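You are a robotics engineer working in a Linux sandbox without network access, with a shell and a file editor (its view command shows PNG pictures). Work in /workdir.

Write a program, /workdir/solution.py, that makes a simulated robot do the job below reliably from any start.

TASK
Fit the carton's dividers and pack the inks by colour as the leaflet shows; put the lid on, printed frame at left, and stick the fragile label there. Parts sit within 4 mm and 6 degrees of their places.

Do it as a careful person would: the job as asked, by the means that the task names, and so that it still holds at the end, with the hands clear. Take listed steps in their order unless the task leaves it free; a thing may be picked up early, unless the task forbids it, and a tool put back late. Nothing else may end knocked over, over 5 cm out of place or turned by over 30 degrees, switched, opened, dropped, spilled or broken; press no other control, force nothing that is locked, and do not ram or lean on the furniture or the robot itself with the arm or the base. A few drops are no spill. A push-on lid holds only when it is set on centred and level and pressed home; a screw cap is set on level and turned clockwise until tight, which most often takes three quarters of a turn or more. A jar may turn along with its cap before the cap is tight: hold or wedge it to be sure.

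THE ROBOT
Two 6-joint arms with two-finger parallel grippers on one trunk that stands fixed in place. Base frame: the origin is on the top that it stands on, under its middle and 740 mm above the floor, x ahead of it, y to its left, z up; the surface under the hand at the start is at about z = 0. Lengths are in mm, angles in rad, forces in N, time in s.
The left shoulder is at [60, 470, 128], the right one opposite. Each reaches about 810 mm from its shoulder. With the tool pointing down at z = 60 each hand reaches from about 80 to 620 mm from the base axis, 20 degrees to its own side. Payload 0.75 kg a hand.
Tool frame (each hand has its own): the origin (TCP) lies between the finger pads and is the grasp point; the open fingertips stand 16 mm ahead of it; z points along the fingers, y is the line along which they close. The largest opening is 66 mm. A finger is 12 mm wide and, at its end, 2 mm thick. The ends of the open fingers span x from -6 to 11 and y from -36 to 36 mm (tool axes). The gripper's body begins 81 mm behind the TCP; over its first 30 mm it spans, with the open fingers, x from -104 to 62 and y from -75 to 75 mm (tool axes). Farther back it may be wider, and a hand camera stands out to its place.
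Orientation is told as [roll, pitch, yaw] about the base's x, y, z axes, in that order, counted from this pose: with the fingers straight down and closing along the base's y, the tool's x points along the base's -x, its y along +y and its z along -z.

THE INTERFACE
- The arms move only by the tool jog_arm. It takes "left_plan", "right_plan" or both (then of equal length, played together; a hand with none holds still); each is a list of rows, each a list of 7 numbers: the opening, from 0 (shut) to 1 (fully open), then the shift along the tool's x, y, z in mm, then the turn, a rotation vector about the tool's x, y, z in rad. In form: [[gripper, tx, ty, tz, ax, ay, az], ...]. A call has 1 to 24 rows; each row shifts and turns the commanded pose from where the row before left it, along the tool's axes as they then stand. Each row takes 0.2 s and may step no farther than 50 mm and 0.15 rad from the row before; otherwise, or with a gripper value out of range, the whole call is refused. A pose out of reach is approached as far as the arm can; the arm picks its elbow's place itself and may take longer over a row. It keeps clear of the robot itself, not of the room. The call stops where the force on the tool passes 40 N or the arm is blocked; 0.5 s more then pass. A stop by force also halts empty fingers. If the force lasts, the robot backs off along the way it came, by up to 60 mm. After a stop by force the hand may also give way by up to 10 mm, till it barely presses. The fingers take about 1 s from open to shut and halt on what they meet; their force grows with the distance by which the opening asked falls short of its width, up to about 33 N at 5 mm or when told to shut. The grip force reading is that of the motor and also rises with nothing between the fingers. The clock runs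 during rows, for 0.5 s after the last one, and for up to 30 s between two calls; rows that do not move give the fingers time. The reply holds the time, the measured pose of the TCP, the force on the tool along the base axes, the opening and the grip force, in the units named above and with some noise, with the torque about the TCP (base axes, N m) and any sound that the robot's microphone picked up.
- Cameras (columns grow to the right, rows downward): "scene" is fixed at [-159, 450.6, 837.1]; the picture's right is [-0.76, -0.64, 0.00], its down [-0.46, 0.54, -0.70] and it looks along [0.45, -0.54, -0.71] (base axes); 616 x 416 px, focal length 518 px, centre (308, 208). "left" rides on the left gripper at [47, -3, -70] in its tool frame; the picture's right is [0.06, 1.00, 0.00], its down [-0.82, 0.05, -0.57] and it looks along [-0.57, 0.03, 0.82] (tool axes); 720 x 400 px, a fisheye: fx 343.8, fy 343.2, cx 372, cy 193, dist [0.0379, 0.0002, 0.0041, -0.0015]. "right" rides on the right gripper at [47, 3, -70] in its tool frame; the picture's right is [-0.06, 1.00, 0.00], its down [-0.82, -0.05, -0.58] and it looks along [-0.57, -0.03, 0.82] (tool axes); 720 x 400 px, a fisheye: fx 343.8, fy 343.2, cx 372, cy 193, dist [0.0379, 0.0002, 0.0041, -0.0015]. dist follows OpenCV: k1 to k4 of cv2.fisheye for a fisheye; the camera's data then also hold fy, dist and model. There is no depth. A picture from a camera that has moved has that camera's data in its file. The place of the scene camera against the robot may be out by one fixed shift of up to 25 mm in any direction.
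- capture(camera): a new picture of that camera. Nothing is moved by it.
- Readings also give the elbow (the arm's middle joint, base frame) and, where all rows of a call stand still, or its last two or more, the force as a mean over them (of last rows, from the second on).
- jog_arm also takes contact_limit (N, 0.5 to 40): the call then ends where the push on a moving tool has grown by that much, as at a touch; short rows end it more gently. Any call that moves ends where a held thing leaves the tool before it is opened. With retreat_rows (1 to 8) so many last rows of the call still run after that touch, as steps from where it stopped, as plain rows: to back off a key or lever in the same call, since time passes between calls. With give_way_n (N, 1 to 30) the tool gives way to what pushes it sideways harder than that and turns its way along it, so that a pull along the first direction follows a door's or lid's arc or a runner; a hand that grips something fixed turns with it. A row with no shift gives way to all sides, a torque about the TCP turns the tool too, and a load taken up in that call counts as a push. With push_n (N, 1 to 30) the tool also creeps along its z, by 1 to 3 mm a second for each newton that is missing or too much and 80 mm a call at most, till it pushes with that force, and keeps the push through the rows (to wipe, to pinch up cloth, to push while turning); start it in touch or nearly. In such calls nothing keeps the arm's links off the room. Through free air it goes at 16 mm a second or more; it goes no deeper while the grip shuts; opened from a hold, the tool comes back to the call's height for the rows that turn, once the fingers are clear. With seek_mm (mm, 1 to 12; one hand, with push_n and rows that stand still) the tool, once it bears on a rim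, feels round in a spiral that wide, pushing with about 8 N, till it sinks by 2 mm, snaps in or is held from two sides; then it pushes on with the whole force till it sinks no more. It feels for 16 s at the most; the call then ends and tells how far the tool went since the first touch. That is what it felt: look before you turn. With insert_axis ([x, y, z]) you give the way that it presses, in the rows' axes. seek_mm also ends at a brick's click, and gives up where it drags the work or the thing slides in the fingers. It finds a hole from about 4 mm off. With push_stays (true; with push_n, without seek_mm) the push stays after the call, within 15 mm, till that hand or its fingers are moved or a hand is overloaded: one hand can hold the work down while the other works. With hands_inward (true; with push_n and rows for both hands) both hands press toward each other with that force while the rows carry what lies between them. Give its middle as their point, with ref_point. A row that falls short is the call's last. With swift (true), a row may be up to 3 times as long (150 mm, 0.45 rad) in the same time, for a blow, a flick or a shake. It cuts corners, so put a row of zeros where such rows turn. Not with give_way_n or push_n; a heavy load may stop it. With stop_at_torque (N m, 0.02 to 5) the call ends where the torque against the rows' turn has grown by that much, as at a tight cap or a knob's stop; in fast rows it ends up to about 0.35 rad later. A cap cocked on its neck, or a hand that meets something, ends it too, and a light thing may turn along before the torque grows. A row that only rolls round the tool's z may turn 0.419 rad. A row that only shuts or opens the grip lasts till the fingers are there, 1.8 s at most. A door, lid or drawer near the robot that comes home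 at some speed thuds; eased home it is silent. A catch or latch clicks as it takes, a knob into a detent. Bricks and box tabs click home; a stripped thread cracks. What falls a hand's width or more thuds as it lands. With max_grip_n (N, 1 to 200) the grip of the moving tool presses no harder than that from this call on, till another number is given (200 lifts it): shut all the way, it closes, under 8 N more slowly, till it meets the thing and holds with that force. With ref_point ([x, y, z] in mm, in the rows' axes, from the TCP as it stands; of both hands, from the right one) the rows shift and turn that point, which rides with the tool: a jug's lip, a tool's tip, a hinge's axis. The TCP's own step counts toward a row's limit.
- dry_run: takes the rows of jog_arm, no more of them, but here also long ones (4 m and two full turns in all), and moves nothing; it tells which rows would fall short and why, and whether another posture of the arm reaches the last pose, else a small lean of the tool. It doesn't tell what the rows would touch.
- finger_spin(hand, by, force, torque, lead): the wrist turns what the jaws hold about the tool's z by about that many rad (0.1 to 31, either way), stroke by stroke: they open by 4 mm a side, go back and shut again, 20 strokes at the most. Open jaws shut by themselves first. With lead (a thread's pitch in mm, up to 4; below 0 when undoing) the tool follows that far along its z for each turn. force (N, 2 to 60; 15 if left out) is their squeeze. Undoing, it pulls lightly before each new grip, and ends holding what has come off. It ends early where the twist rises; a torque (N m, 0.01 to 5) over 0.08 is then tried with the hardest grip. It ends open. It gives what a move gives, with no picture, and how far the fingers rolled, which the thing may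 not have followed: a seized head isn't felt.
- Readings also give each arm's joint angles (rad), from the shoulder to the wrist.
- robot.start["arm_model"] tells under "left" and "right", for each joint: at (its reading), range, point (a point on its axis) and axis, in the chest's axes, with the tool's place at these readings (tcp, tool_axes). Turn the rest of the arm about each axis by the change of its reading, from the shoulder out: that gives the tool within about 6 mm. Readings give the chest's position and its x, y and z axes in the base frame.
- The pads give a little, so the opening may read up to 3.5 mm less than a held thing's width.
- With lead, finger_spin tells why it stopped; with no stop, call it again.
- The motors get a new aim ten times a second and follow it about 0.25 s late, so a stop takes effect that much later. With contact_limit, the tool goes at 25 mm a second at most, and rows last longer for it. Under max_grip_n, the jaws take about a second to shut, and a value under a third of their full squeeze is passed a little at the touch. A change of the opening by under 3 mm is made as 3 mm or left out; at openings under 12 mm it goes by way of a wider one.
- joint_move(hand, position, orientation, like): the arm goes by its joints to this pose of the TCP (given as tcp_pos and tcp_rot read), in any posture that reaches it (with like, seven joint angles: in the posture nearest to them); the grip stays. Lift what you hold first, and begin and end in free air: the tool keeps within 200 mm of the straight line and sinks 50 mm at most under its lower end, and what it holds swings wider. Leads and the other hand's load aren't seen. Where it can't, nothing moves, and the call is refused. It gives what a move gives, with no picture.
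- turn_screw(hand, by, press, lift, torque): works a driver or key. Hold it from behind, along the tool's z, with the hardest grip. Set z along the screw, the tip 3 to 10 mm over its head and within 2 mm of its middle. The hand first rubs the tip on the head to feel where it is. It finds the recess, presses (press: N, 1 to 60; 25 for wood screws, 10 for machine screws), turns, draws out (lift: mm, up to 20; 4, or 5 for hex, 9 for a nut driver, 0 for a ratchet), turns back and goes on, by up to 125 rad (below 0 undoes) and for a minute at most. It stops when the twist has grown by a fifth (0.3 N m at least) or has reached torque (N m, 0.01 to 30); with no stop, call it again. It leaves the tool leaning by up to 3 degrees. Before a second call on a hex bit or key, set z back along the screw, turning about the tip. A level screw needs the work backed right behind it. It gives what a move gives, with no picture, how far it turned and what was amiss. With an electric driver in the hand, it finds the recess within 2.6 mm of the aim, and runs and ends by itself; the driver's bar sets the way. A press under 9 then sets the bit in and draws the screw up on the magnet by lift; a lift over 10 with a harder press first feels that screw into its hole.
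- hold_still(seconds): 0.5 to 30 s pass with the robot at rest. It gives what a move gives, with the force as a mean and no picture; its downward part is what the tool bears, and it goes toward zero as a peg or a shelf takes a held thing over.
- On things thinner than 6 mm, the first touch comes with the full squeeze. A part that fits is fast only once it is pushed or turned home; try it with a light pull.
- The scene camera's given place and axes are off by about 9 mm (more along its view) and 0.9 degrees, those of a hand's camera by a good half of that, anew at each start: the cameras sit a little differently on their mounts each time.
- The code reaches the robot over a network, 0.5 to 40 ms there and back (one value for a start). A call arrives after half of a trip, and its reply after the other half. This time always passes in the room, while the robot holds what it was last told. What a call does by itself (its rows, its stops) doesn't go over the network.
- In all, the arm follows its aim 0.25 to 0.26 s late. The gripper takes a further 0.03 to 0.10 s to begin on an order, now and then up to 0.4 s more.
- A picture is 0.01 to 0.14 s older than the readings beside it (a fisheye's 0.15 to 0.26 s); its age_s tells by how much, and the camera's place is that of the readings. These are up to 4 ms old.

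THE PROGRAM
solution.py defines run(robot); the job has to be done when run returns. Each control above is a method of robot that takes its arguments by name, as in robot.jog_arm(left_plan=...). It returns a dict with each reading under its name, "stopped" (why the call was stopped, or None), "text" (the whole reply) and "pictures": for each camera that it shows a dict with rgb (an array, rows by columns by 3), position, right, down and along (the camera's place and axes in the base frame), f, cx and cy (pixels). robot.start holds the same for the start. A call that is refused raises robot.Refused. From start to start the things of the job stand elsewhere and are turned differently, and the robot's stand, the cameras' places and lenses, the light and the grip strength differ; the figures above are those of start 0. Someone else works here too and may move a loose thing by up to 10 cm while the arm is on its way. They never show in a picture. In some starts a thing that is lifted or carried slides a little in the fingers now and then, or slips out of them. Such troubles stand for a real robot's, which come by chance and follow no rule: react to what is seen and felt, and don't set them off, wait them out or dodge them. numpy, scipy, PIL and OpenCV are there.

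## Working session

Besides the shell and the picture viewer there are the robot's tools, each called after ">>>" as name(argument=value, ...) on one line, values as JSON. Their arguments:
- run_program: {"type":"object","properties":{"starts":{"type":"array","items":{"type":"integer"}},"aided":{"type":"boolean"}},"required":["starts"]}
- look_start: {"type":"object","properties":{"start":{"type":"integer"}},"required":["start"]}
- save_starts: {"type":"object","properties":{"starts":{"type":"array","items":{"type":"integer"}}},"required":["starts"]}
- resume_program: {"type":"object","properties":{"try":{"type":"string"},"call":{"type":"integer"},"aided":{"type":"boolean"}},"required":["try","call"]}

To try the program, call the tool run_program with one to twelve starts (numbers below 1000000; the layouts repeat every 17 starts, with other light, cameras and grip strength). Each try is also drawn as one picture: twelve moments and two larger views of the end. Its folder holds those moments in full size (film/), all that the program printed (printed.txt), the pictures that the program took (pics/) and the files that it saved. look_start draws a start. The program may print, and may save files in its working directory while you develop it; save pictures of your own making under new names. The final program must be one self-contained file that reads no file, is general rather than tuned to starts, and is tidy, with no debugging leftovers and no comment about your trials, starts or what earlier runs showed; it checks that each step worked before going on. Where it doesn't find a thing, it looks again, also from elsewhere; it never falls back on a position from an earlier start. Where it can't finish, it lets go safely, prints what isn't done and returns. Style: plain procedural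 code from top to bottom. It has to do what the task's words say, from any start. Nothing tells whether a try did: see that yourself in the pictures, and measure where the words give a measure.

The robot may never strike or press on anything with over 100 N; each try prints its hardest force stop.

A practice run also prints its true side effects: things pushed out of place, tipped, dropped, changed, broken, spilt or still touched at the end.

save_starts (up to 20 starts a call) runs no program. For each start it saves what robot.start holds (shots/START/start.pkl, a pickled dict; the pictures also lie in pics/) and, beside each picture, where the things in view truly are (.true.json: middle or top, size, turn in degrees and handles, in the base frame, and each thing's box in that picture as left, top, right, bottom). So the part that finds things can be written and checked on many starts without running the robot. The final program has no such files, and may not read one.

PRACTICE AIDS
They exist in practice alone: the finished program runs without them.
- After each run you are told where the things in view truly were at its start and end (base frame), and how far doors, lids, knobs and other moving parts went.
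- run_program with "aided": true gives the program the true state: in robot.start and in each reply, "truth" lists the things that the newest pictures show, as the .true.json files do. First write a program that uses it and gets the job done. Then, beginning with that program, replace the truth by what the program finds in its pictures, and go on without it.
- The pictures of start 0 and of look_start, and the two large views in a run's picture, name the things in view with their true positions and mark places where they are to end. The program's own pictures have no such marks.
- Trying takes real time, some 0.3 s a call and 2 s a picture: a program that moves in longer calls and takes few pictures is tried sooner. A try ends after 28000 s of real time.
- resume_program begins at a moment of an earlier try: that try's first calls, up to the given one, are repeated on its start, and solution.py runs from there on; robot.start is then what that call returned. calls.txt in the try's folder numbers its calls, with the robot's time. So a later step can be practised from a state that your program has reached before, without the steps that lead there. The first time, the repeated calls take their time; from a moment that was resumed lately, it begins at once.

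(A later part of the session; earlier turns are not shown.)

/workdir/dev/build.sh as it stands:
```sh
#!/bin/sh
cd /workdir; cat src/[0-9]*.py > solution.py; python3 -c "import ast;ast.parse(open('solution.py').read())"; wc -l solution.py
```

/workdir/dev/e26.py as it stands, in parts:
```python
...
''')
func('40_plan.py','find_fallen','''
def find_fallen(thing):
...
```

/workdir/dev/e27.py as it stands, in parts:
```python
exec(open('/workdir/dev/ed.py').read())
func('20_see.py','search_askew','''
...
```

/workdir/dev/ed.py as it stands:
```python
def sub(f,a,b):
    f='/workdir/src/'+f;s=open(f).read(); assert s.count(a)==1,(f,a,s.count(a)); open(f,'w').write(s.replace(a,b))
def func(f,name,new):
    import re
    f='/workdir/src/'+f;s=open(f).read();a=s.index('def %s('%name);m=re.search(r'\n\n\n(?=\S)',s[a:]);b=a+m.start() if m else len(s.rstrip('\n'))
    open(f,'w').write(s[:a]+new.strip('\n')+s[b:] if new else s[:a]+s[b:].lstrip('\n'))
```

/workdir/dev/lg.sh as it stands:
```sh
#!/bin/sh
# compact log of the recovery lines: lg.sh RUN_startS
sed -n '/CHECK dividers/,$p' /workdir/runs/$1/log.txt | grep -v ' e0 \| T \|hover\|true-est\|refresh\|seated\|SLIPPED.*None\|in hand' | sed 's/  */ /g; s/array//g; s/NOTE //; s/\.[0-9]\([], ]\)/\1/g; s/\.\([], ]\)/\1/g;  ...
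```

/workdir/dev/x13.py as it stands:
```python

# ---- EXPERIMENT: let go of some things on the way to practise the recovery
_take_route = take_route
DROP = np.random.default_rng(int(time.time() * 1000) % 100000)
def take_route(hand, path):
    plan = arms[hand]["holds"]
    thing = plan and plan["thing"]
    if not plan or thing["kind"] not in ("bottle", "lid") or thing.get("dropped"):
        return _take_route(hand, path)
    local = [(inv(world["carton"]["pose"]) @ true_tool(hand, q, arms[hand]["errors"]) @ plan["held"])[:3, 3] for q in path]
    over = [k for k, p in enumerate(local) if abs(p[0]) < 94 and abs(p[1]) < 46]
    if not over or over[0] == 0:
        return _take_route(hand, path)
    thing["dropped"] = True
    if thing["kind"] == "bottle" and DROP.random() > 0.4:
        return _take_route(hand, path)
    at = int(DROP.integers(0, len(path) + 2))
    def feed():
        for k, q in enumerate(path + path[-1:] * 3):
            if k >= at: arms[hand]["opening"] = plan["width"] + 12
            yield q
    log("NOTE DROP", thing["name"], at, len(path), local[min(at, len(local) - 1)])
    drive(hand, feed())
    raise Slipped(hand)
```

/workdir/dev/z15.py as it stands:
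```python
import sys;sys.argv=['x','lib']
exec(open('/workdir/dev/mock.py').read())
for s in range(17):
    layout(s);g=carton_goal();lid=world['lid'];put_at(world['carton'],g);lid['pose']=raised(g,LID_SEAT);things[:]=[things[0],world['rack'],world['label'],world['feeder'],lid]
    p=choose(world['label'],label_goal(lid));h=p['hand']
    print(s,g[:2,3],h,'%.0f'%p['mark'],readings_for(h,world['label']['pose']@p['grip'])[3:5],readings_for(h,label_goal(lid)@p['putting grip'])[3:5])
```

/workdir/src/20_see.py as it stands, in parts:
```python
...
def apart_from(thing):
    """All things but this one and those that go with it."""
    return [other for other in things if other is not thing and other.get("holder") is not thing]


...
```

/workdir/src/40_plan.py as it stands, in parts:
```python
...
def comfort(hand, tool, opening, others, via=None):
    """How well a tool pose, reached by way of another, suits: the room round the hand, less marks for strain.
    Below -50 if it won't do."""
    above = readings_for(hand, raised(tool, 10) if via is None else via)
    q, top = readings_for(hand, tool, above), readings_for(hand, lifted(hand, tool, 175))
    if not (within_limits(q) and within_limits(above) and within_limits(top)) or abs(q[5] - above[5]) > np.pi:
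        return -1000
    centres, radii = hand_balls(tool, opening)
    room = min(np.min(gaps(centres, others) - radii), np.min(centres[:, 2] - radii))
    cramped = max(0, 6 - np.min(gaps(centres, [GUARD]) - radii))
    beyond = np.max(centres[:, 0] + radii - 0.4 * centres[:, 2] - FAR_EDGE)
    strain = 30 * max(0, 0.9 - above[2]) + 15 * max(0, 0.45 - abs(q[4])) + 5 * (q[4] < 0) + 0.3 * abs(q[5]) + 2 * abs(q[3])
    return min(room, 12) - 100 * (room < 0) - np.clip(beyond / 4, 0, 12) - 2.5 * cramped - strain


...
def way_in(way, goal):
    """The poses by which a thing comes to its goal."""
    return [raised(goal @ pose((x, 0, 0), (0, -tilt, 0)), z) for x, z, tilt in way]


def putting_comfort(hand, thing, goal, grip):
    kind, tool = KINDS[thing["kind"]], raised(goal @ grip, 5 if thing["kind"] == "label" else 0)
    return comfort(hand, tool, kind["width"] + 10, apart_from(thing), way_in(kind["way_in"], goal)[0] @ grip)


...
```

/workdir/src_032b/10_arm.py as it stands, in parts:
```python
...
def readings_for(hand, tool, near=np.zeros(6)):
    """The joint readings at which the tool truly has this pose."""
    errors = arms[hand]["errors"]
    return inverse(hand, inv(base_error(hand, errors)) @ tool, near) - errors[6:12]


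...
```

```bash
cd /workdir && python3 - <<'EOF'
s=open('dev/x13.py').read()
s=s.replace('''        for k, q in enumerate(path + path[-1:] * 3):
''','''        for k, q in enumerate((path + path[-1:] * 5)[:at + 3]):
''')
open('dev/x13.py','w').write(s)
EOF
sh dev/build.sh; timeout 500 python3 dev/z15.py > /tmp/b.txt; diff /tmp/a.txt /tmp/b.txt; cat dev/mock.py | head -70
```

```text
1648 solution.py
1,17c1,17
< 0 [265.  55.] right 5 [-0.42 -0.84] [ 1.05 -0.4 ]
< 1 [280. -15.] left 2 [ 0.11 -0.93] [-1.42 -0.87]
< 2 [265. -35.] right 6 [-0.58 -1.01] [ 0.71 -0.48]
< 3 [265. -15.] right 5 [-0.84 -1.07] [ 0.77 -0.46]
< 4 [265. -25.] left 3 [ 0.77 -0.91] [ 0.25 -0.51]
< 5 [ 265. -115.] left 2 [ 0.56 -0.72] [ 0.05 -0.38]
< 6 [265.  65.] right 3 [-0.35 -0.84] [ 1.12 -0.4 ]
< 7 [260. -25.] left 2 [ 0.61 -0.91] [ 0.22 -0.51]
< 8 [280. -15.] left -2 [ 0.73 -0.92] [ 0.38 -0.52]
< 9 [265. -15.] left 7 [ 0.53 -0.91] [-0.48 -0.54]
< 10 [265. -15.] left -1 [ 0.78 -0.88] [ 0.32 -0.52]
< 11 [265.  35.] right 5 [-0.35 -0.87] [ 0.96 -0.42]
< 12 [265. -25.] left 8 [ 0.1  -0.92] [-0.5  -0.54]
< 13 [265. -35.] right 5 [-1.07 -1.21] [ 0.71 -0.48]
< 14 [265.  75.] right 3 [-0.22 -0.81] [ 1.17 -0.4 ]
< 15 [265.  55.] right 4 [-0.39 -0.83] [ 1.05 -0.4 ]
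< 16 [245.  35.] right 5 [-0.2  -0.92] [ 1.02 -0.45]
---
> 0 [265.  55.] right -5 [-0.42 -0.84] [ 1.05 -0.4 ]
> 1 [280. -55.] left -3 [ 0.09 -0.93] [-1.49 -0.88]
> 2 [265. -35.] right -4 [-0.58 -1.01] [ 0.71 -0.48]
> 3 [265. -15.] right -3 [ 0.13 -1.01] [-1.54  0.9 ]
> 4 [265. -25.] left -7 [ 0.77 -0.91] [ 0.25 -0.51]
> 5 [ 265. -115.] left -8 [ 0.56 -0.72] [ 0.05 -0.38]
> 6 [265.  95.] right -2 [ 0.17 -0.83] [-1.51  0.66]
> 7 [260. -25.] left -8 [ 0.61 -0.91] [ 0.22 -0.51]
> 8 [280. -15.] left -12 [ 0.73 -0.92] [ 0.38 -0.52]
> 9 [265. -15.] left -3 [ 0.53 -0.91] [-0.48 -0.54]
> 10 [265. -15.] left -11 [ 0.78 -0.88] [ 0.32 -0.52]
> 11 [265.  35.] right -5 [-0.35 -0.87] [ 0.96 -0.42]
> 12 [265. -25.] left -2 [ 0.1  -0.92] [-0.5  -0.54]
> 13 [265. -35.] right -2 [-0.1  -1.16] [-1.56  0.91]
> 14 [265.  75.] right -7 [-0.22 -0.81] [ 1.17 -0.4 ]
> 15 [265.  85.] right -2 [ 0.15 -0.81] [-1.55  0.66]
> 16 [245.  35.] right -5 [-0.2  -0.92] [ 1.02 -0.45]
"""Kinematic mock: runs the real program logic with perfect vision, reports near misses of hands / held things."""
import sys
ARG=sys.argv[1:]
__name__='x';exec(open('/workdir/dev/u6.py').read());exec(open('/workdir/src/90_run.py').read())
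LOG=[]
def log(*a):
    if str(a[0]).strip()[:4] in('NOTE','STUC','RETA','MOVE','BLOC','STOP'): LOG.append(' '.join(str(x) for x in a)[:70])
keep=probe=dump=checkpoint=truth_dump=dev_start=lambda *a:None
class Mock:
    class Refused(Exception): pass
    def __init__(s):
        s.q={h:np.array([0,-.05,1.45,0,1.77,0]) for h in SIDE};s.aim={h:forward(h,s.q[h]) for h in SIDE};s.op={h:66. for h in SIDE};s.t=0;s.near={}
        s.start=s.reply()
    def reply(s):
        r=dict(stopped=None,text='',clock=s.t)
        for h,side in SIDE.items():
            T=forward(h,s.q[h])@pointing((0,0,0),0)
            r.update({h+'_tcp_pos':T[:3,3],h+'_tcp_rot':Rotation.from_matrix(T[:3,:3]).as_euler('xyz'),h+'_opening':s.op[h],h+'_joint angles':np.insert(s.q[h]*[side,1,1,side,1,side],2,0)})
        return r
    def note(s,k,v):
        if v<s.near.get(k,(99,))[0]: s.near[k]=(v,s.t,[f.name for f in __import__('traceback').extract_stack() if f.name in('look_at','watch','close_on','bring','lower','park','let_go','stick_label','rub_down','take')][-1:])
    def check(s,h):
        T=forward(h,s.q[h]);p=arms[h]['holds'];c,r=hand_balls(T,s.op[h])
        for o in things:
            if o['kind'] not in KINDS or (p and o is p['thing']) or o is world.get('busy'): continue
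            s.note(h[0]+' hand/'+o.get('name',o['kind'])[:12],np.min(gaps(c,[o])-r))
            if p and o['kind'] in('bottle','feeder','trunk','lid') and 'holder' not in o or p and o['kind']=='feeder' and p['thing']['kind']!='label':
                s.note(p['thing']['kind']+'/'+o['kind'],room_for(p['thing'],T@p['held'],[o]) if p['thing']['kind']!='bottle' else gaps(carried(T@p['held'],np.c_[19*np.cos(np.arange(8)*.785),19*np.sin(np.arange(8)*.785),np.zeros(8)]),[o]).min()-.01)
        s.note('hands',hand_gap(T,forward(OTHER[h],s.q[OTHER[h]]),30))
        s.note('leaflet',np.min(600+.4*c[:,2]-c[:,0]-r+np.maximum(c[:,2]-r-260,0)*9))
    def jog_arm(s,left_plan=None,right_plan=None,**o):
        h,rows=('left',left_plan) if left_plan else('right',right_plan)
        assert 1<=len(rows)<=24
        for row in rows:
            assert norm(row[1:4])<=50 and norm(row[4:])<=.15 and 0<=row[0]<=1,row
            s.aim[h]=s.aim[h]@pose(row[1:4],row[4:]);q=inverse(h,s.aim[h],s.q[h]);s.t+=.2
            if np.any(q<JOINT_LOW-.2)|np.any(q>JOINT_HIGH+.13) or distance(forward(h,q),s.aim[h])>3: LOG.append('LIMIT %s %s'%(h,q.round(1)));s.aim[h]=forward(h,s.q[h]);break
            s.q[h]=q-lead(h,q,arms[h]['way']);p=arms[h]['holds']
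            s.op[h]=row[0]*66 if row[0] else KINDS[p['thing']['kind']]['width'] if p else KINDS[world['busy']['kind']]['width'] if o else s.op[h] if s.op[h]<24 else 0
            s.check(h)
        s.t+=.5
        return s.reply()
    def joint_move(s,hand,position,orientation,like):
        side=SIDE[hand];s.q[hand]=np.array(like)[[0,1,3,4,5,6]]*[side,1,1,side,1,side];s.aim[hand]=forward(hand,s.q[hand]+lead(hand,s.q[hand],np.sign(s.q[hand]-arms[hand]['at'])));return s.reply()
def capture(hand): return dict(hand=hand,q=joints(hand))
develop=lambda s:s
refresh=lambda *a:True
def is_still_there(hand,thing):
    world['busy']=thing
    if thing['kind']=='label': watch(OTHER[hand],thing['pose'][:3,3],220)
    return True
measure_held=measure_label=lambda *a:None
def is_seated(hand,thing,base,degrees=6): look_at(hand,base);return True
def trial(s,stir=None):
    layout(s);LOG.clear()
    for t in things:
        if t['kind']=='carton': t['seen by']='left'
    L=[t for t in things if 'divider' in t['kind']];things[:]=[t for t in things if 'divider' not in t['kind']]+sorted(L,key=lambda t:-t['pose'][0,3])
    if stir: stir()
    global survey
    survey=lambda:world.update(dbg=0) or world['carton'].update(print=0) or world['lid'].update(print=0)
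    m=Mock();run(m)
    print(s,'%.0fs'%m.t,LOG[:6],' '.join('[%s %.0f@%.0f %s]'%(k,v[0],v[1],''.join(v[2])) for k,v in m.near.items() if v[0]<(0 if 'hand/' in k else 6) and not any(x in k for x in('hand/short','hand/long','hand/shallow','hand/fragile','hand/rack'))))
if ARG and ARG[0]!='lib':
    for s in ARG: trial(int(s))
```

```bash
cd /workdir && cat > /tmp/e1.py <<'EOF'
exec(open('/workdir/dev/ed.py').read())
sub('40_plan.py','''+ 5 * (q[4] < 0) + 0.3 * abs(q[5]) + 2 * abs(q[3])''','''+ 0.3 * abs(q[5]) + 2 * abs(q[3])''')
sub('40_plan.py','''    return comfort(hand, tool, kind["width"] + 10, apart_from(thing), way_in(kind["way_in"], goal)[0] @ grip)''',
'''    bent_back = thing["kind"] == "bottle" and readings_for(hand, tool)[4] < 0
    return comfort(hand, tool, kind["width"] + 10, apart_from(thing), way_in(kind["way_in"], goal)[0] @ grip) - 6 * bent_back''')
EOF
python3 /tmp/e1.py; sh dev/build.sh; (timeout 500 python3 dev/z15.py > /tmp/b.txt; diff /tmp/a.txt /tmp/b.txt) & (timeout 500 python3 dev/mock.py 5; cat dev/z12.py; timeout 300 python3 dev/z12.py 2>&1 | tail -8); wait
```

```text
1649 solution.py
5 731s [] [l hand/carton lid -4@661 rub_down] [r hand/carton lid -4@620 stick_label]
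import sys;sys.argv=['x','lib']
exec(open('/workdir/dev/mock.py').read())
# mock with drops: each bottle slips once and is "found" at a made-up pose
R=np.random.default_rng(1)
_tr=take_route
def take_route(hand,path):
    p=arms[hand]['holds'];t=p and p['thing']
    if p and t['kind'] in('bottle','lid') and not t.get('dropped') and (t['kind']=='lid' or R.random()<.4):
        t['dropped']=True;C=world['carton']['pose']
        t['true']=p['from']@pose((0,0,5),(0,.3,0)) if t['kind']=='lid' else (C@upright(40,10,65,R.uniform(0,6))@pose(turn=(0,1.1,0))@pose((0,0,-39)) if R.random()<.5 else p['from']@upright(10,0,19,R.uniform(0,6))@pose(turn=(0,1.57,0))@pose((0,0,-39)))
        raise Slipped(hand)
    _tr(hand,path)
def search_askew(shots,thing,spread): return thing['true'],2
_ci=close_on
def close_on(plan,check):
    world['busy']=plan['thing'];return _ci(plan,check)
_is=is_seated;cnt=[0]
def is_seated(h,t,b,d=6):
    cnt[0]+=d<6
    return _is(h,t,b) and (d==6 or cnt[0]%4!=1)
t=time.time();trial(5);print(time.time()-t);print('\n'.join(LOG))
  File "<string>", line 29, in pack
  File "<string>", line 315, in pack_inks
  File "<string>", line 272, in fit_in
  File "<string>", line 125, in recover
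  File "<string>", line 180, in find_fallen
  File "<string>", line 160, in find_standing
  File "<string>", line 480, in search
KeyError: 'image'
```

```bash
cd /workdir && sed -i 's/^def search_askew(shots,thing,spread): return thing\[.true.\],2/def search_askew(shots,thing,spread): return thing["true"],3\ndef find_standing(*a): return False/' dev/z12.py && timeout 400 python3 dev/z12.py 2>&1 | tail -12 | cut -c1-250; sh dev/build.sh; cat dev/x13.py >> solution.py
```

```text
5 978s ['NOTE askew blue ink bottle 5 fit 3.00 [ 161.27 -128.75   19.  ] tilt 9', 'NOTE square', 'NOTE askew red ink bottle 5 fit 3.00 [ 465.31 -528.17   19.  ] tilt 90', 'NOTE askew blue ink bottle 5 fit 3.00 [ 161.27 -128.75   19.  ] tilt 9', 'NOTE
45.697731256484985
NOTE askew blue ink bottle 5 fit 3.00 [ 161.27 -128.75   19.  ] tilt 9
NOTE square
NOTE askew red ink bottle 5 fit 3.00 [ 465.31 -528.17   19.  ] tilt 90
NOTE askew blue ink bottle 5 fit 3.00 [ 161.27 -128.75   19.  ] tilt 9
NOTE askew red ink bottle 5 fit 3.00 [ 465.31 -528.17   19.  ] tilt 90
NOTE askew carton lid 5 fit 3.00 [532.31 140.32  42.26] tilt 17 yaw 15
1649 solution.py
```

>>> run_program(starts=[0,1,3,4,6,7,9,13], aided=true)

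```text
start 0: the program ran to its end; ended at 1110 s after 660 calls; force stops 0; side effects: none; picture: runs/035_start0/film.png
truly, at the start (base frame, mm): shallow carton middle [272.0, -87.0, 31.0], turned -169.0 degrees; long divider middle [372.0, 235.0, 29.0], turned -90.0 degrees; short divider middle [334.0, 235.0, 29.0], turned -90.0 degrees; short divider middle [296.0, 235.0, 29.0], turned -90.0 degrees; short divider middle [258.0, 235.0, 29.0], turned -90.0 degrees; red ink bottle middle [299.0, -437.0, 39.0], turned 81.0 degrees; yellow ink bottle middle [173.0, -299.0, 39.0], turned -73.0 degrees; green ink bottle middle [92.0, -43.0, 39.0], turned 1.0 degrees; blue ink bottle middle [489.0, -151.0, 39.0], turned -26.0 degrees; green ink bottle middle [281.0, -265.0, 39.0], turned 112.0 degrees; blue ink bottle middle [388.0, -255.0, 39.0], turned 129.0 degrees; red ink bottle middle [225.0, -364.0, 39.0], turned -95.0 degrees; yellow ink bottle middle [494.0, -350.0, 39.0], turned -168.0 degrees; carton lid middle [585.0, 292.0, 38.0], turned -162.0 degrees; fragile label middle [442.0, -12.0, 75.0], turned -86.0 degrees; corner post middle [515.0, 472.0, 50.0], turned -90.0 degrees
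truly, at the end (base frame, mm): shallow carton middle [268.0, 56.0, 30.0], turned -90.0 degrees; long divider middle [268.0, 57.0, 30.0], turned -90.0 degrees; short divider middle [268.0, 13.0, 30.0], turned 2.0 degrees; short divider middle [267.0, 57.0, 30.0], turned 2.0 degrees; short divider middle [267.0, 102.0, 30.0], turned 0.0 degrees; red ink bottle middle [243.0, 125.0, 46.0], turned 109.0 degrees; yellow ink bottle middle [245.0, 82.0, 46.0], turned -141.0 degrees; green ink bottle middle [246.0, 34.0, 46.0], turned -51.0 degrees; blue ink bottle middle [245.0, -13.0, 46.0], turned -37.0 degrees; green ink bottle middle [290.0, 126.0, 46.0], turned -78.0 degrees; blue ink bottle middle [292.0, 80.0, 46.0], turned 157.0 degrees; red ink bottle middle [289.0, 36.0, 46.0], turned -66.0 degrees; yellow ink bottle middle [289.0, -9.0, 46.0], turned -160.0 degrees; carton lid middle [408.0, 103.0, 66.0], turned -124.0 degrees; fragile label middle [443.0, -12.0, 71.0], turned -86.0 degrees; desk clock middle [295.0, 472.0, 38.0], turned -180.0 degrees
Not done: lid, label - lost sight of the lid

start 1: the program ran to its end; ended at 849 s after 525 calls; force stops 0; side effects: none; picture: runs/035_start1/film.png
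truly, at the start (base frame, mm): shallow carton middle [291.0, -7.0, 31.0], turned 85.0 degrees; long divider middle [372.0, 235.0, 29.0], turned -90.0 degrees; short divider middle [334.0, 235.0, 29.0], turned -90.0 degrees; short divider middle [296.0, 235.0, 29.0], turned -90.0 degrees; short divider middle [258.0, 235.0, 29.0], turned -90.0 degrees; red ink bottle middle [402.0, -421.0, 39.0], turned -113.0 degrees; yellow ink bottle middle [274.0, -386.0, 39.0], turned 161.0 degrees; green ink bottle middle [151.0, -188.0, 39.0], turned 105.0 degrees; blue ink bottle middle [214.0, -279.0, 39.0], turned 89.0 degrees; green ink bottle middle [152.0, -29.0, 39.0], turned 0.0 degrees; blue ink bottle middle [185.0, -106.0, 39.0], turned 136.0 degrees; red ink bottle middle [280.0, -236.0, 39.0], turned 72.0 degrees; yellow ink bottle middle [485.0, -241.0, 39.0], turned 177.0 degrees; carton lid middle [515.0, 334.0, 38.0], turned 109.0 degrees; fragile label middle [434.0, 69.0, 75.0], turned -110.0 degrees; label feeder middle [477.0, 54.0, 38.0], turned -110.0 degrees
truly, at the end (base frame, mm): shallow carton middle [282.0, -15.0, 30.0], turned -90.0 degrees; long divider middle [283.0, -14.0, 30.0], turned -90.0 degrees; short divider middle [283.0, -59.0, 30.0], turned 0.0 degrees; short divider middle [283.0, -14.0, 30.0], turned 0.0 degrees; short divider middle [282.0, 31.0, 30.0], turned 0.0 degrees; red ink bottle middle [262.0, 54.0, 46.0], turned -62.0 degrees; yellow ink bottle middle [260.0, 8.0, 46.0], turned -85.0 degrees; green ink bottle middle [303.0, 55.0, 46.0], turned 97.0 degrees; blue ink bottle middle [259.0, -83.0, 46.0], turned 60.0 degrees; green ink bottle middle [261.0, -37.0, 46.0], turned 51.0 degrees; blue ink bottle middle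 [306.0, 7.0, 46.0], turned 126.0 degrees; red ink bottle middle [305.0, -37.0, 46.0], turned 83.0 degrees; yellow ink bottle middle [304.0, -82.0, 46.0], turned -173.0 degrees; carton lid middle [350.0, 53.0, 118.0], turned -48.0 degrees; fragile label middle [434.0, 69.0, 75.0], turned -110.0 degrees; desk clock middle [295.0, 472.0, 38.0], turned -180.0 degrees
Not done: lid, label - could not grip the lid

start 3: the program ran to its end; ended at 1386 s after 848 calls; force stops 0; side effects: none; picture: runs/035_start3/film.png
truly, at the start (base frame, mm): shallow carton middle [293.0, -61.0, 31.0], turned -90.0 degrees; long divider middle [372.0, 185.0, 29.0], turned -90.0 degrees; short divider middle [334.0, 185.0, 29.0], turned -90.0 degrees; short divider middle [296.0, 185.0, 29.0], turned -90.0 degrees; short divider middle [258.0, 185.0, 29.0], turned -90.0 degrees; red ink bottle middle [491.0, -440.0, 39.0], turned 173.0 degrees; yellow ink bottle middle [263.0, -238.0, 39.0], turned -87.0 degrees; green ink bottle middle [133.0, 11.0, 39.0], turned 43.0 degrees; blue ink bottle middle [497.0, -251.0, 39.0], turned -14.0 degrees; green ink bottle middle [431.0, 12.0, 39.0], turned 167.0 degrees; blue ink bottle middle [127.0, -90.0, 39.0], turned 119.0 degrees; red ink bottle middle [270.0, -521.0, 39.0], turned -148.0 degrees; yellow ink bottle middle [333.0, -339.0, 39.0], turned -23.0 degrees; carton lid middle [555.0, 230.0, 38.0], turned -98.0 degrees; fragile label middle [444.0, -133.0, 75.0], turned -82.0 degrees; label feeder middle [489.0, -127.0, 38.0], turned -82.0 degrees
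truly, at the end (base frame, mm): shallow carton middle [279.0, -16.0, 30.0], turned -90.0 degrees; carton lid middle [280.0, -17.0, 74.0], turned -90.0 degrees; fragile label middle [281.0, 49.0, 88.0], turned -90.0 degrees; desk clock middle [295.0, 422.0, 38.0], turned -180.0 degrees; foam corner middle [285.0, 513.0, 15.0], turned -90.0 degrees; foam corner middle [285.0, 605.0, 15.0], turned -90.0 degrees; drying capsule middle [415.0, 425.0, 12.0], turned -90.0 degrees; foam corner middle [415.0, 513.0, 15.0], turned -90.0 degrees; foam corner middle [415.0, 605.0, 15.0], turned -90.0 degrees; corner post middle [515.0, 422.0, 50.0], turned -90.0 degrees; corner post middle [515.0, 488.0, 50.0], turned -90.0 degrees; corner post middle [515.0, 554.0, 50.0], turned -90.0 degrees; corner post middle [515.0, 620.0, 50.0], turned -90.0 degrees

start 4: the program ran to its end; ended at 1187 s after 668 calls; force stops 3, the hardest at 51 N; side effects: none; picture: runs/035_start4/film.png
truly, at the start (base frame, mm): shallow carton middle [284.0, 28.0, 31.0], turned -165.0 degrees; long divider middle [372.0, 285.0, 29.0], turned -90.0 degrees; short divider middle [334.0, 285.0, 29.0], turned -90.0 degrees; short divider middle [296.0, 285.0, 29.0], turned -90.0 degrees; short divider middle [258.0, 285.0, 29.0], turned -90.0 degrees; red ink bottle middle [388.0, -250.0, 39.0], turned -117.0 degrees; yellow ink bottle middle [287.0, -162.0, 39.0], turned 123.0 degrees; green ink bottle middle [119.0, -17.0, 39.0], turned -29.0 degrees; blue ink bottle middle [450.0, -134.0, 39.0], turned 81.0 degrees; green ink bottle middle [477.0, 132.0, 39.0], turned -70.0 degrees; blue ink bottle middle [171.0, -109.0, 39.0], turned -1.0 degrees; red ink bottle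 middle [207.0, -271.0, 39.0], turned -163.0 degrees; yellow ink bottle middle [300.0, -368.0, 39.0], turned -92.0 degrees; carton lid middle [467.0, 335.0, 38.0], turned -91.0 degrees; fragile label middle [430.0, 12.0, 75.0], turned -92.0 degrees; label feeder middle [476.0, 10.0, 38.0], turned -92.0 degrees
truly, at the end (base frame, mm): shallow carton middle [266.0, -24.0, 30.0], turned -88.0 degrees; long divider middle [266.0, -24.0, 30.0], turned -88.0 degrees; short divider middle [267.0, -69.0, 30.0], turned 2.0 degrees; short divider middle [266.0, -24.0, 30.0], turned 2.0 degrees; short divider middle [264.0, 21.0, 30.0], turned 3.0 degrees; red ink bottle middle [291.0, -47.0, 46.0], turned -105.0 degrees; yellow ink bottle middle [256.0, -280.0, 19.0], turned 39.0 degrees; green ink bottle middle [287.0, 43.0, 46.0], turned -15.0 degrees; blue ink bottle middle [285.0, 1.0, 46.0], turned 94.0 degrees; green ink bottle middle [373.0, -43.0, 22.0], turned -91.0 degrees; blue ink bottle middle [246.0, -92.0, 46.0], turned -178.0 degrees; red ink bottle middle [240.0, 44.0, 46.0], turned -166.0 degrees; yellow ink bottle middle [290.0, -90.0, 46.0], turned -80.0 degrees; carton lid middle [467.0, 335.0, 38.0], turned -91.0 degrees; fragile label middle [433.0, 17.0, 75.0], turned -93.0 degrees; desk clock middle [295.0, 522.0, 38.0], turned -180.0 degrees
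Not done: inks, lid, label - could not move the green ink

start 6: the program ran to its end; ended at 1222 s after 737 calls; force stops 1, the hardest at 40 N; side effects: none; picture: runs/035_start6/film.png
truly, at the start (base frame, mm): shallow carton middle [303.0, 29.0, 31.0], turned -89.0 degrees; long divider middle [372.0, 285.0, 29.0], turned -90.0 degrees; short divider middle [334.0, 285.0, 29.0], turned -90.0 degrees; short divider middle [296.0, 285.0, 29.0], turned -90.0 degrees; short divider middle [258.0, 285.0, 29.0], turned -90.0 degrees; red ink bottle middle [99.0, -68.0, 39.0], turned 129.0 degrees; yellow ink bottle middle [335.0, -409.0, 39.0], turned -72.0 degrees; green ink bottle middle [126.0, -341.0, 39.0], turned 16.0 degrees; blue ink bottle middle [155.0, -150.0, 39.0], turned 163.0 degrees; green ink bottle middle [290.0, -185.0, 39.0], turned 127.0 degrees; blue ink bottle middle [477.0, -235.0, 39.0], turned 21.0 degrees; red ink bottle middle [179.0, -89.0, 39.0], turned 7.0 degrees; yellow ink bottle middle [372.0, -201.0, 39.0], turned 105.0 degrees; carton lid middle [467.0, 273.0, 38.0], turned -87.0 degrees; fragile label middle [430.0, -6.0, 75.0], turned -86.0 degrees; label feeder middle [476.0, -2.0, 38.0], turned -86.0 degrees
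truly, at the end (base frame, mm): shallow carton middle [276.0, 57.0, 30.0], turned -91.0 degrees; carton lid middle [275.0, 55.0, 74.0], turned -91.0 degrees; fragile label middle [276.0, 123.0, 88.0], turned -91.0 degrees; desk clock middle [295.0, 522.0, 38.0], turned -180.0 degrees; foam corner middle [285.0, 613.0, 15.0], turned -90.0 degrees; drying capsule middle [415.0, 525.0, 12.0], turned -90.0 degrees; foam corner middle [415.0, 613.0, 15.0], turned -90.0 degrees; corner post middle [515.0, 522.0, 50.0], turned -90.0 degrees; foam corner middle [285.0, 705.0, 15.0], turned -90.0 degrees; corner post middle [515.0, 588.0, 50.0], turned -90.0 degrees; foam corner middle [415.0, 705.0, 15.0], turned -90.0 degrees; corner post middle [515.0, 654.0, 50.0], turned -90.0 degrees

start 7: the program ran to its end; ended at 1248 s after 749 calls; force stops 0; side effects: none; picture: runs/035_start7/film.png
truly, at the start (base frame, mm): shallow carton middle [293.0, 54.0, 31.0], turned 96.0 degrees; long divider middle [322.0, 285.0, 29.0], turned -90.0 degrees; short divider middle [284.0, 285.0, 29.0], turned -90.0 degrees; short divider middle [246.0, 285.0, 29.0], turned -90.0 degrees; short divider middle [208.0, 285.0, 29.0], turned -90.0 degrees; red ink bottle middle [476.0, -159.0, 39.0], turned 92.0 degrees; yellow ink bottle middle [249.0, -156.0, 39.0], turned -64.0 degrees; green ink bottle middle [337.0, -148.0, 39.0], turned -175.0 degrees; blue ink bottle middle [369.0, -388.0, 39.0], turned 50.0 degrees; green ink bottle middle [140.0, 16.0, 39.0], turned 142.0 degrees; blue ink bottle middle [151.0, -151.0, 39.0], turned 87.0 degrees; red ink bottle middle [249.0, -343.0, 39.0], turned 15.0 degrees; yellow ink bottle middle [405.0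, -276.0, 39.0], turned 150.0 degrees; carton lid middle [488.0, 373.0, 38.0], turned 27.0 degrees; fragile label middle [400.0, 10.0, 75.0], turned -90.0 degrees; label feeder middle [446.0, 10.0, 38.0], turned -90.0 degrees
truly, at the end (base frame, mm): shallow carton middle [264.0, -19.0, 30.0], turned -92.0 degrees; carton lid middle [264.0, -21.0, 74.0], turned -92.0 degrees; fragile label middle [267.0, 45.0, 88.0], turned -91.0 degrees; desk clock middle [245.0, 522.0, 38.0], turned -180.0 degrees; drying capsule middle [365.0, 525.0, 12.0], turned -90.0 degrees; corner post middle [465.0, 522.0, 50.0], turned -90.0 degrees; foam corner middle [365.0, 613.0, 15.0], turned -90.0 degrees

start 9: the program ran to its end; ended at 1781 s after 1031 calls; force stops 0; side effects: ink bottle5 was dropped, not set down; ink bottle0 was dropped, not set down; ink bottle6 was dropped, not set down; picture: runs/035_start9/film.png
truly, at the start (base frame, mm): shallow carton middle [290.0, -32.0, 31.0], turned -26.0 degrees; long divider middle [372.0, 285.0, 29.0], turned -90.0 degrees; short divider middle [334.0, 285.0, 29.0], turned -90.0 degrees; short divider middle [296.0, 285.0, 29.0], turned -90.0 degrees; short divider middle [258.0, 285.0, 29.0], turned -90.0 degrees; red ink bottle middle [492.0, -172.0, 39.0], turned -179.0 degrees; yellow ink bottle middle [339.0, -301.0, 39.0], turned -70.0 degrees; green ink bottle middle [263.0, -419.0, 39.0], turned 125.0 degrees; blue ink bottle middle [554.0, -221.0, 39.0], turned -5.0 degrees; green ink bottle middle [424.0, -166.0, 39.0], turned -168.0 degrees; blue ink bottle middle [191.0, -345.0, 39.0], turned -33.0 degrees; red ink bottle middle [358.0, -383.0, 39.0], turned -117.0 degrees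; yellow ink bottle middle [90.0, -181.0, 39.0], turned -16.0 degrees; carton lid middle [569.0, 391.0, 38.0], turned -13.0 degrees; fragile label middle [443.0, 48.0, 75.0], turned -95.0 degrees; label feeder middle [489.0, 44.0, 38.0], turned -95.0 degrees
truly, at the end (base frame, mm): shallow carton middle [270.0, -20.0, 30.0], turned -89.0 degrees; carton lid middle [271.0, -19.0, 74.0], turned -89.0 degrees; fragile label middle [443.0, 48.0, 75.0], turned -95.0 degrees; desk clock middle [295.0, 522.0, 38.0], turned -180.0 degrees; foam corner middle [285.0, 613.0, 15.0], turned -90.0 degrees; drying capsule middle [415.0, 525.0, 12.0], turned -90.0 degrees; foam corner middle [415.0, 613.0, 15.0], turned -90.0 degrees; foam corner middle [285.0, 705.0, 15.0], turned -90.0 degrees; corner post middle [515.0, 522.0, 50.0], turned -90.0 degrees; corner post middle [515.0, 588.0, 50.0], turned -90.0 degrees; foam corner middle [415.0, 705.0, 15.0], turned -90.0 degrees; corner post middle [515.0, 654.0, 50.0], turned -90.0 degrees
Not done: lid, label - could not move the lid

start 13: the program ran to its end; ended at 1603 s after 962 calls; force stops 0; side effects: none; picture: runs/035_start13/film.png
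truly, at the start (base frame, mm): shallow carton middle [343.0, -127.0, 31.0], turned 92.0 degrees; long divider middle [372.0, 135.0, 29.0], turned -90.0 degrees; short divider middle [334.0, 135.0, 29.0], turned -90.0 degrees; short divider middle [296.0, 135.0, 29.0], turned -90.0 degrees; short divider middle [258.0, 135.0, 29.0], turned -90.0 degrees; red ink bottle middle [258.0, -385.0, 39.0], turned 129.0 degrees; yellow ink bottle middle [174.0, -323.0, 39.0], turned 137.0 degrees; green ink bottle middle [102.0, -345.0, 39.0], turned 96.0 degrees; blue ink bottle middle [362.0, -389.0, 39.0], turned -156.0 degrees; green ink bottle middle [251.0, -552.0, 39.0], turned -77.0 degrees; blue ink bottle middle [481.0, -381.0, 39.0], turned -168.0 degrees; red ink bottle middle [450.0, -120.0, 39.0], turned 35.0 degrees; yellow ink bottle middle [157.0, -96.0, 39.0], turned 80.0 degrees; carton lid middle [569.0, 191.0, 38.0], turned -165.0 degrees; fragile label middle [443.0, -251.0, 75.0], turned -87.0 degrees; foam corner middle [415.0, 463.0, 15.0], turned -90.0 degrees
truly, at the end (base frame, mm): shallow carton middle [281.0, -66.0, 30.0], turned -94.0 degrees; carton lid middle [280.0, -67.0, 74.0], turned -94.0 degrees; fragile label middle [287.0, -2.0, 88.0], turned -94.0 degrees; desk clock middle [295.0, 372.0, 38.0], turned -180.0 degrees; foam corner middle [415.0, 463.0, 15.0], turned -90.0 degrees; drying capsule middle [415.0, 375.0, 12.0], turned -90.0 degrees; corner post middle [515.0, 438.0, 50.0], turned -90.0 degrees; corner post middle [515.0, 372.0, 50.0], turned -90.0 degrees; corner post middle [515.0, 504.0, 50.0], turned -90.0 degrees; label feeder middle [489.0, -249.0, 38.0], turned -87.0 degrees
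```

```bash
cd /workdir; for s in 9 4; do echo "=== $s"; sh dev/lg.sh 035_start$s 150; done
```

```text
=== 9

 325 CHECK dividers
 345 take yellow right m23 lean 0 22 [-0 0 0]
 346 DROP yellow 1 13 [279 64 49] SLIP
 367 standing yellow 4 5 [337 -304 0] TRUE [[339 -303 38] -70 0] TRUE [[272 -67 29] 0 0 [271 -23 29] 0 0 [270 21 29] 0 0]
 414 take yellow right m23 lean 0 22 [-0 -1 0] h -0.7
 453 take red right m23 lean 0 22 [0 1 -0]
 454 DROP red 14 18 [73 57 101] SLIP
 478 standing red 4 5 [341 -118 0] TRUE [[342 -117 38] -93 0]
 497 take red right m24 lean 0 22 [2 1 0] h -0.5 TRUE [[273 -67 29] 0 0 [272 -23 29] 0 0 [271 21 29] 0 0]
 545 take red right m23 lean 0 22 [-0 0 -0] h -0.7
 584 take blue right m21 lean 0 23 [-0 0 -0]
 585 DROP blue 10 18 [150 6 145] SLIP
 612 standing blue 0 5 [376 -105 0]
 612 askew blue 5 fit 0.19 [224 -229 24] tilt 117 yaw -128 TRUE [[219 -241 18] -56 90]
 701 standing blue 0 20 [122 252 0]
 701 askew blue 20 fit 2.49 [218 -241 18] tilt 94 yaw -145 TRUE [[219 -241 18] -56 90]
 745 standing blue 0 5 [179 -273 0]
 745 askew blue 5 fit 1.93 [217 -240 19] tilt 87 yaw -146 TRUE [[219 -241 18] -56 90] TRUE [[272 -68 29] 0 0 [272 -23 29] 0 0 [270 21 29] 0 0]
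 790 take blue right m21 lean 0 22 [-0 1 -0]
 791 DROP blue 6 17 [132 225 92] SLIP
 805 standing blue 4 5 [532 -176 0] TRUE [[531 -175 38] 21 0 [219 -241 18] -56 90] TRUE [[272 -68 29] 0 0 [272 -23 29] 0 0 [270 22 29] 0 0]
 842 take blue right m21 lean 0 22 [-0 1 -0] h -0.8
 885 take green right m18 lean 0 22 [1 -0 1]
 886 DROP green 13 14 [-67 22 95] SLIP
 906 standing green 0 5 [253 49 6]
 906 askew green 5 fit 1.54 [277 39 73] tilt 54 yaw -175 TRUE [[276 40 71] -112 62]
 940 take green right m23 lean 0 21 [-0 -0 0] h 2.2 TRUE [[273 -67 30] 0 2 [272 -22 30] 0 0 [271 22 30] 0 0]
 984 take green left m23 lean 0 22 [-0 -0 -0] h -0.5
 1010 doubt green
 1032 take green right m24 lean 0 22 [0 0 -0] h -0.5
 1071 take yellow right m23 lean 0 25 [0 0 1] h 2.4
 1115 take red right m21 lean 0 22 [0 0 0]
 1122 DROP red 8 16 [38 127 94] SLIP
 1139 standing red 0 5 [569 -80 0]
 1139 askew red 5 fit 1.06 [443 -131 17] tilt 100 yaw -57 TRUE [[445 -131 19] -152 90]
 1157 standing red 0 5 [585 -75 0]
 1157 askew red 5 fit 2.34 [444 -132 16] tilt 92 yaw -61 TRUE [[445 -131 19] -152 90] TRUE [[274 -69 30] 0 2 [273 -24 30] 0 0 [272 20 30] 0 0]
 1177 standing red 1 5 [585 -74 0]
 1177 askew red 5 fit 2.32 [444 -132 16] tilt 91 yaw -62 TRUE [[445 -131 19] -152 90]
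 1207 take red right m16 lean 0 21 [-0 0 -0] h -0.8
 1240 take red right m21 lean 0 22 [-0 -1 -0] h -0.5
 1299 standing blue 0 5 [181 -275 0]
 1299 askew blue 5 fit 1.96 [217 -240 19] tilt 86 yaw -146 TRUE [[219 -241 19] -56 90]
 1330 take blue right m20 lean 0 21 [-0 0 -0] h 2.4
 1360 take blue right m23 lean 0 22 [0 -0 -0] h -0.6
 1388 CHECK bottles
 1408 take lid left m19 lean 0 11 [0 -1 0]
 1409 DROP lid 23 22 [0 -0 95] SLIP
 1441 standing lid 0 5 [286 68 6]
 1441 askew lid 5 fit 3.04 [332 15 76] tilt 28 yaw -32 TRUE [[274 -20 74] -89 0]
 1457 standing lid 0 5 [285 96 3]
 1457 askew lid 5 fit 2.57 [396 -16 61] tilt 18 yaw -59 TRUE [[274 -20 74] -89 0]
 1471 standing lid 0 5 [423 -248 0]
 1471 askew lid 5 fit 2.26 [416 -27 64] tilt 8 yaw -105 TRUE [[274 -20 74] -89 0]
 1555 standing lid 0 20 [682 168 0]
 1555 askew lid 20 fit 1.93 [417 -51 51] tilt 9 yaw 41 TRUE [[274 -20 74] -89 0]
 1576 standing lid 0 5 [304 107 3]
 1576 askew lid 5 fit 2.31 [488 -73 112] tilt 68 yaw -165 TRUE [[274 -20 74] -89 0]
 1590 standing lid 0 5 [672 3 0]
 1590 askew lid 5 fit 2.34 [518 -29 100] tilt 108 yaw -150 TRUE [[274 -20 74] -89 0]
 1609 take lid right m15 lean 0 0 [0 0 -0]
 1611 miss [0 0 -0 -0 0 -0]
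 1612 RETAKE lid
 1627 standing lid 0 5 [691 154 0]
 1627 askew lid 5 fit 2.60 [538 -26 94] tilt 114 yaw -156 TRUE [[274 -20 74] -89 0]
 1644 take lid right m4 lean 0 0 [-0 -0 0]
 1646 miss [-0 -0 0 0 0 -0]
 1647 RETAKE lid
 1664 standing lid 0 5 [687 -38 0]
 1664 askew lid 5 fit 2.50 [542 -28 96] tilt 114 yaw -158 TRUE [[274 -20 74] -89 0]
 1681 take lid right m0 lean 0 0 [-0 -1 -0]
 1682 miss [-0 -1 -0 0 0 -0]
 1684 RETAKE lid
 1701 standing lid 0 5 [687 -36 0]
 1701 askew lid 5 fit 2.45 [541 -27 95] tilt 113 yaw -156 TRUE [[274 -20 74] -89 0]
 1718 take lid right m-4 lean 0 0 [0 0 -0]
 1719 miss [0 0 -0 -0 0 0]
 1720 RETAKE lid
 1738 standing lid 0 5 [686 -39 0]
 1738 askew lid 5 fit 2.45 [542 -27 95] tilt 113 yaw -155 TRUE [[274 -20 74] -89 0]
 1755 take lid right m-11 lean 0 0 [-0 0 0]
 1756 miss [-0 0 0 -0 -0 0]
 1757 RETAKE lid
 1774 standing lid 0 5 [687 -39 0]
 1774 askew lid 5 fit 2.42 [543 -28 96] tilt 113 yaw -158 TRUE [[274 -20 74] -89 0]
 1774 STUCK could not move the lid

=== 4

 307 CHECK dividers
 326 take yellow right m23 lean 0 22 [0 0 0] h 0.4
 363 take red right m23 lean 0 21 [0 2 0]
 364 DROP red 1 13 [226 120 48] SLIP
 383 standing red 5 5 [386 -252 0] TRUE [[385 -251 38] -117 0] TRUE [[264 -70 29] 1 0 [265 -24 29] 1 2 [266 20 29] 0 0]
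 424 take red right m23 lean 0 21 [-0 -1 -0] h 0.3
 466 take blue right m21 lean 0 21 [0 -2 -0] h 0.6
 507 take green left m23 lean 0 22 [0 -0 1] h 5.3
 548 take blue right m23 lean 0 22 [-0 1 0]
 549 DROP blue 13 14 [67 -22 95] SLIP
 577 standing blue 0 5 [256 -77 6]
 577 askew blue 5 fit 1.60 [259 -89 77] tilt 30 yaw 3 TRUE [[257 -89 77] -56 34]
 608 take blue right m22 lean 0 21 [-0 -0 -0] h 1.2 TRUE [[265 -72 30] 1 0 [264 -26 30] 0 1 [262 17 30] 0 0]
 664 take blue right m23 lean 0 22 [-0 -0 0] h -0.0
 713 take green left m21 lean 0 21 [-1 1 -1]
 714 DROP green 11 15 [-1 32 94] SLIP
 746 standing green 0 5 [396 -61 0]
 746 askew green 5 fit 1.58 [372 -44 17] tilt 94 yaw 1 TRUE [[370 -45 22] -91 90]
 770 standing green 0 5 [405 -71 0]
 770 askew green 5 fit 2.02 [370 -46 21] tilt 91 yaw 0 TRUE [[370 -45 22] -91 90] TRUE [[264 -72 30] 0 0 [262 -27 30] 0 1 [261 18 30] 1 0]
 800 take yellow right m24 lean 0 21 [-0 0 -0]
 801 DROP yellow 7 11 [27 -0 99] SLIP
 822 standing yellow 0 5 [212 -232 0]
 822 askew yellow 5 fit 0.40 [252 -285 18] tilt 85 yaw 127 TRUE [[252 -286 19] 39 90]
 848 standing yellow 0 5 [217 -244 0]
 848 askew yellow 5 fit 2.54 [252 -284 19] tilt 89 yaw 128 TRUE [[252 -286 19] 39 90] TRUE [[263 -72 30] 0 0 [261 -27 30] 0 0 [260 17 30] 1 0]
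 889 take red right m21 lean 0 22 [-0 -0 -0]
 890 DROP red 4 17 [220 -54 105] SLIP
 918 standing red 4 5 [208 -279 0] TRUE [[206 -278 39] -162 0] TRUE [[264 -72 30] 0 0 [262 -27 30] 0 0 [261 17 30] 1 0]
 955 take red right m21 lean 0 22 [0 -0 -0] h 0.3
 1002 standing green 0 5 [406 -73 0]
 1002 askew green 5 fit 1.98 [370 -46 21] tilt 91 yaw 0 TRUE [[370 -46 22] -91 90]
 1025 miss [0 2 -34 -0 0 -0]
 1026 RETAKE green
 1044 standing green 0 5 [405 -73 0]
 1044 askew green 5 fit 1.95 [371 -46 20] tilt 91 yaw -0 TRUE [[370 -46 22] -91 90]
 1055 short of target right [-10 -13 -18 0 -0 -0] [0 0 0 0 1 -2] ['chest position: [-0 -0 128]' 'chest axes: [[1 0 0.0003] [0 1 0] [-0.0003 0 1]]']
 1058 STOP right stopped in row 9 right hand: the force on the tool passed its limit at 44 N the readings are from after the stop; the commanded pose 
 1058 short of target right [-8 -13 -20 0 0 -0] [0 0 0 0 1 -2] ['stops so far: 1 the hardest at 44 N' 'stopped in row 9 right hand: the force on the t
 1058 RETAKE green
 1080 standing green 0 5 [403 -73 0]
 1080 askew green 5 fit 1.99 [370 -46 20] tilt 91 yaw 0 TRUE [[370 -46 22] -91 90]
 1092 miss [7 21 -36 -0 -0 -0]
 1093 STOP right stopped in row 3 right hand: the force on the tool passed its limit at 40 N the readings are from after the stop; the commanded pose 
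 1093 RETAKE green
 1112 standing green 0 5 [403 -73 0]
 1112 askew green 5 fit 1.95 [370 -46 21] tilt 91 yaw 0 TRUE [[370 -46 22] -91 90]
 1124 STOP right stopped in row 3 right hand: the force on the tool passed its limit at 51 N the readings are from after the stop; the commanded pose 
 1124 miss [7 0 -53 -0 -0 -0]
 1125 RETAKE green
 1143 standing green 0 5 [406 -74 0]
 1143 askew green 5 fit 1.94 [370 -46 21] tilt 90 yaw 0 TRUE [[370 -46 22] -91 90]
 1157 miss [-3 -0 -25 -0 -0 -0]
 1158 RETAKE green
 1176 standing green 0 5 [403 -73 0]
 1176 askew green 5 fit 1.91 [370 -46 21] tilt 91 yaw -0 TRUE [[370 -46 22] -91 90]
 1176 STUCK could not move the green
```

```bash
cd /workdir && sh dev/build.sh && grep -c "EXPERIMENT" solution.py; cp solution.py dev/sol_036.py; df -h /workdir | tail -1; du -sh runs
```

```text
1649 solution.py
0
/dev/vda        252G   14G   68G  17% /
13G	runs
```

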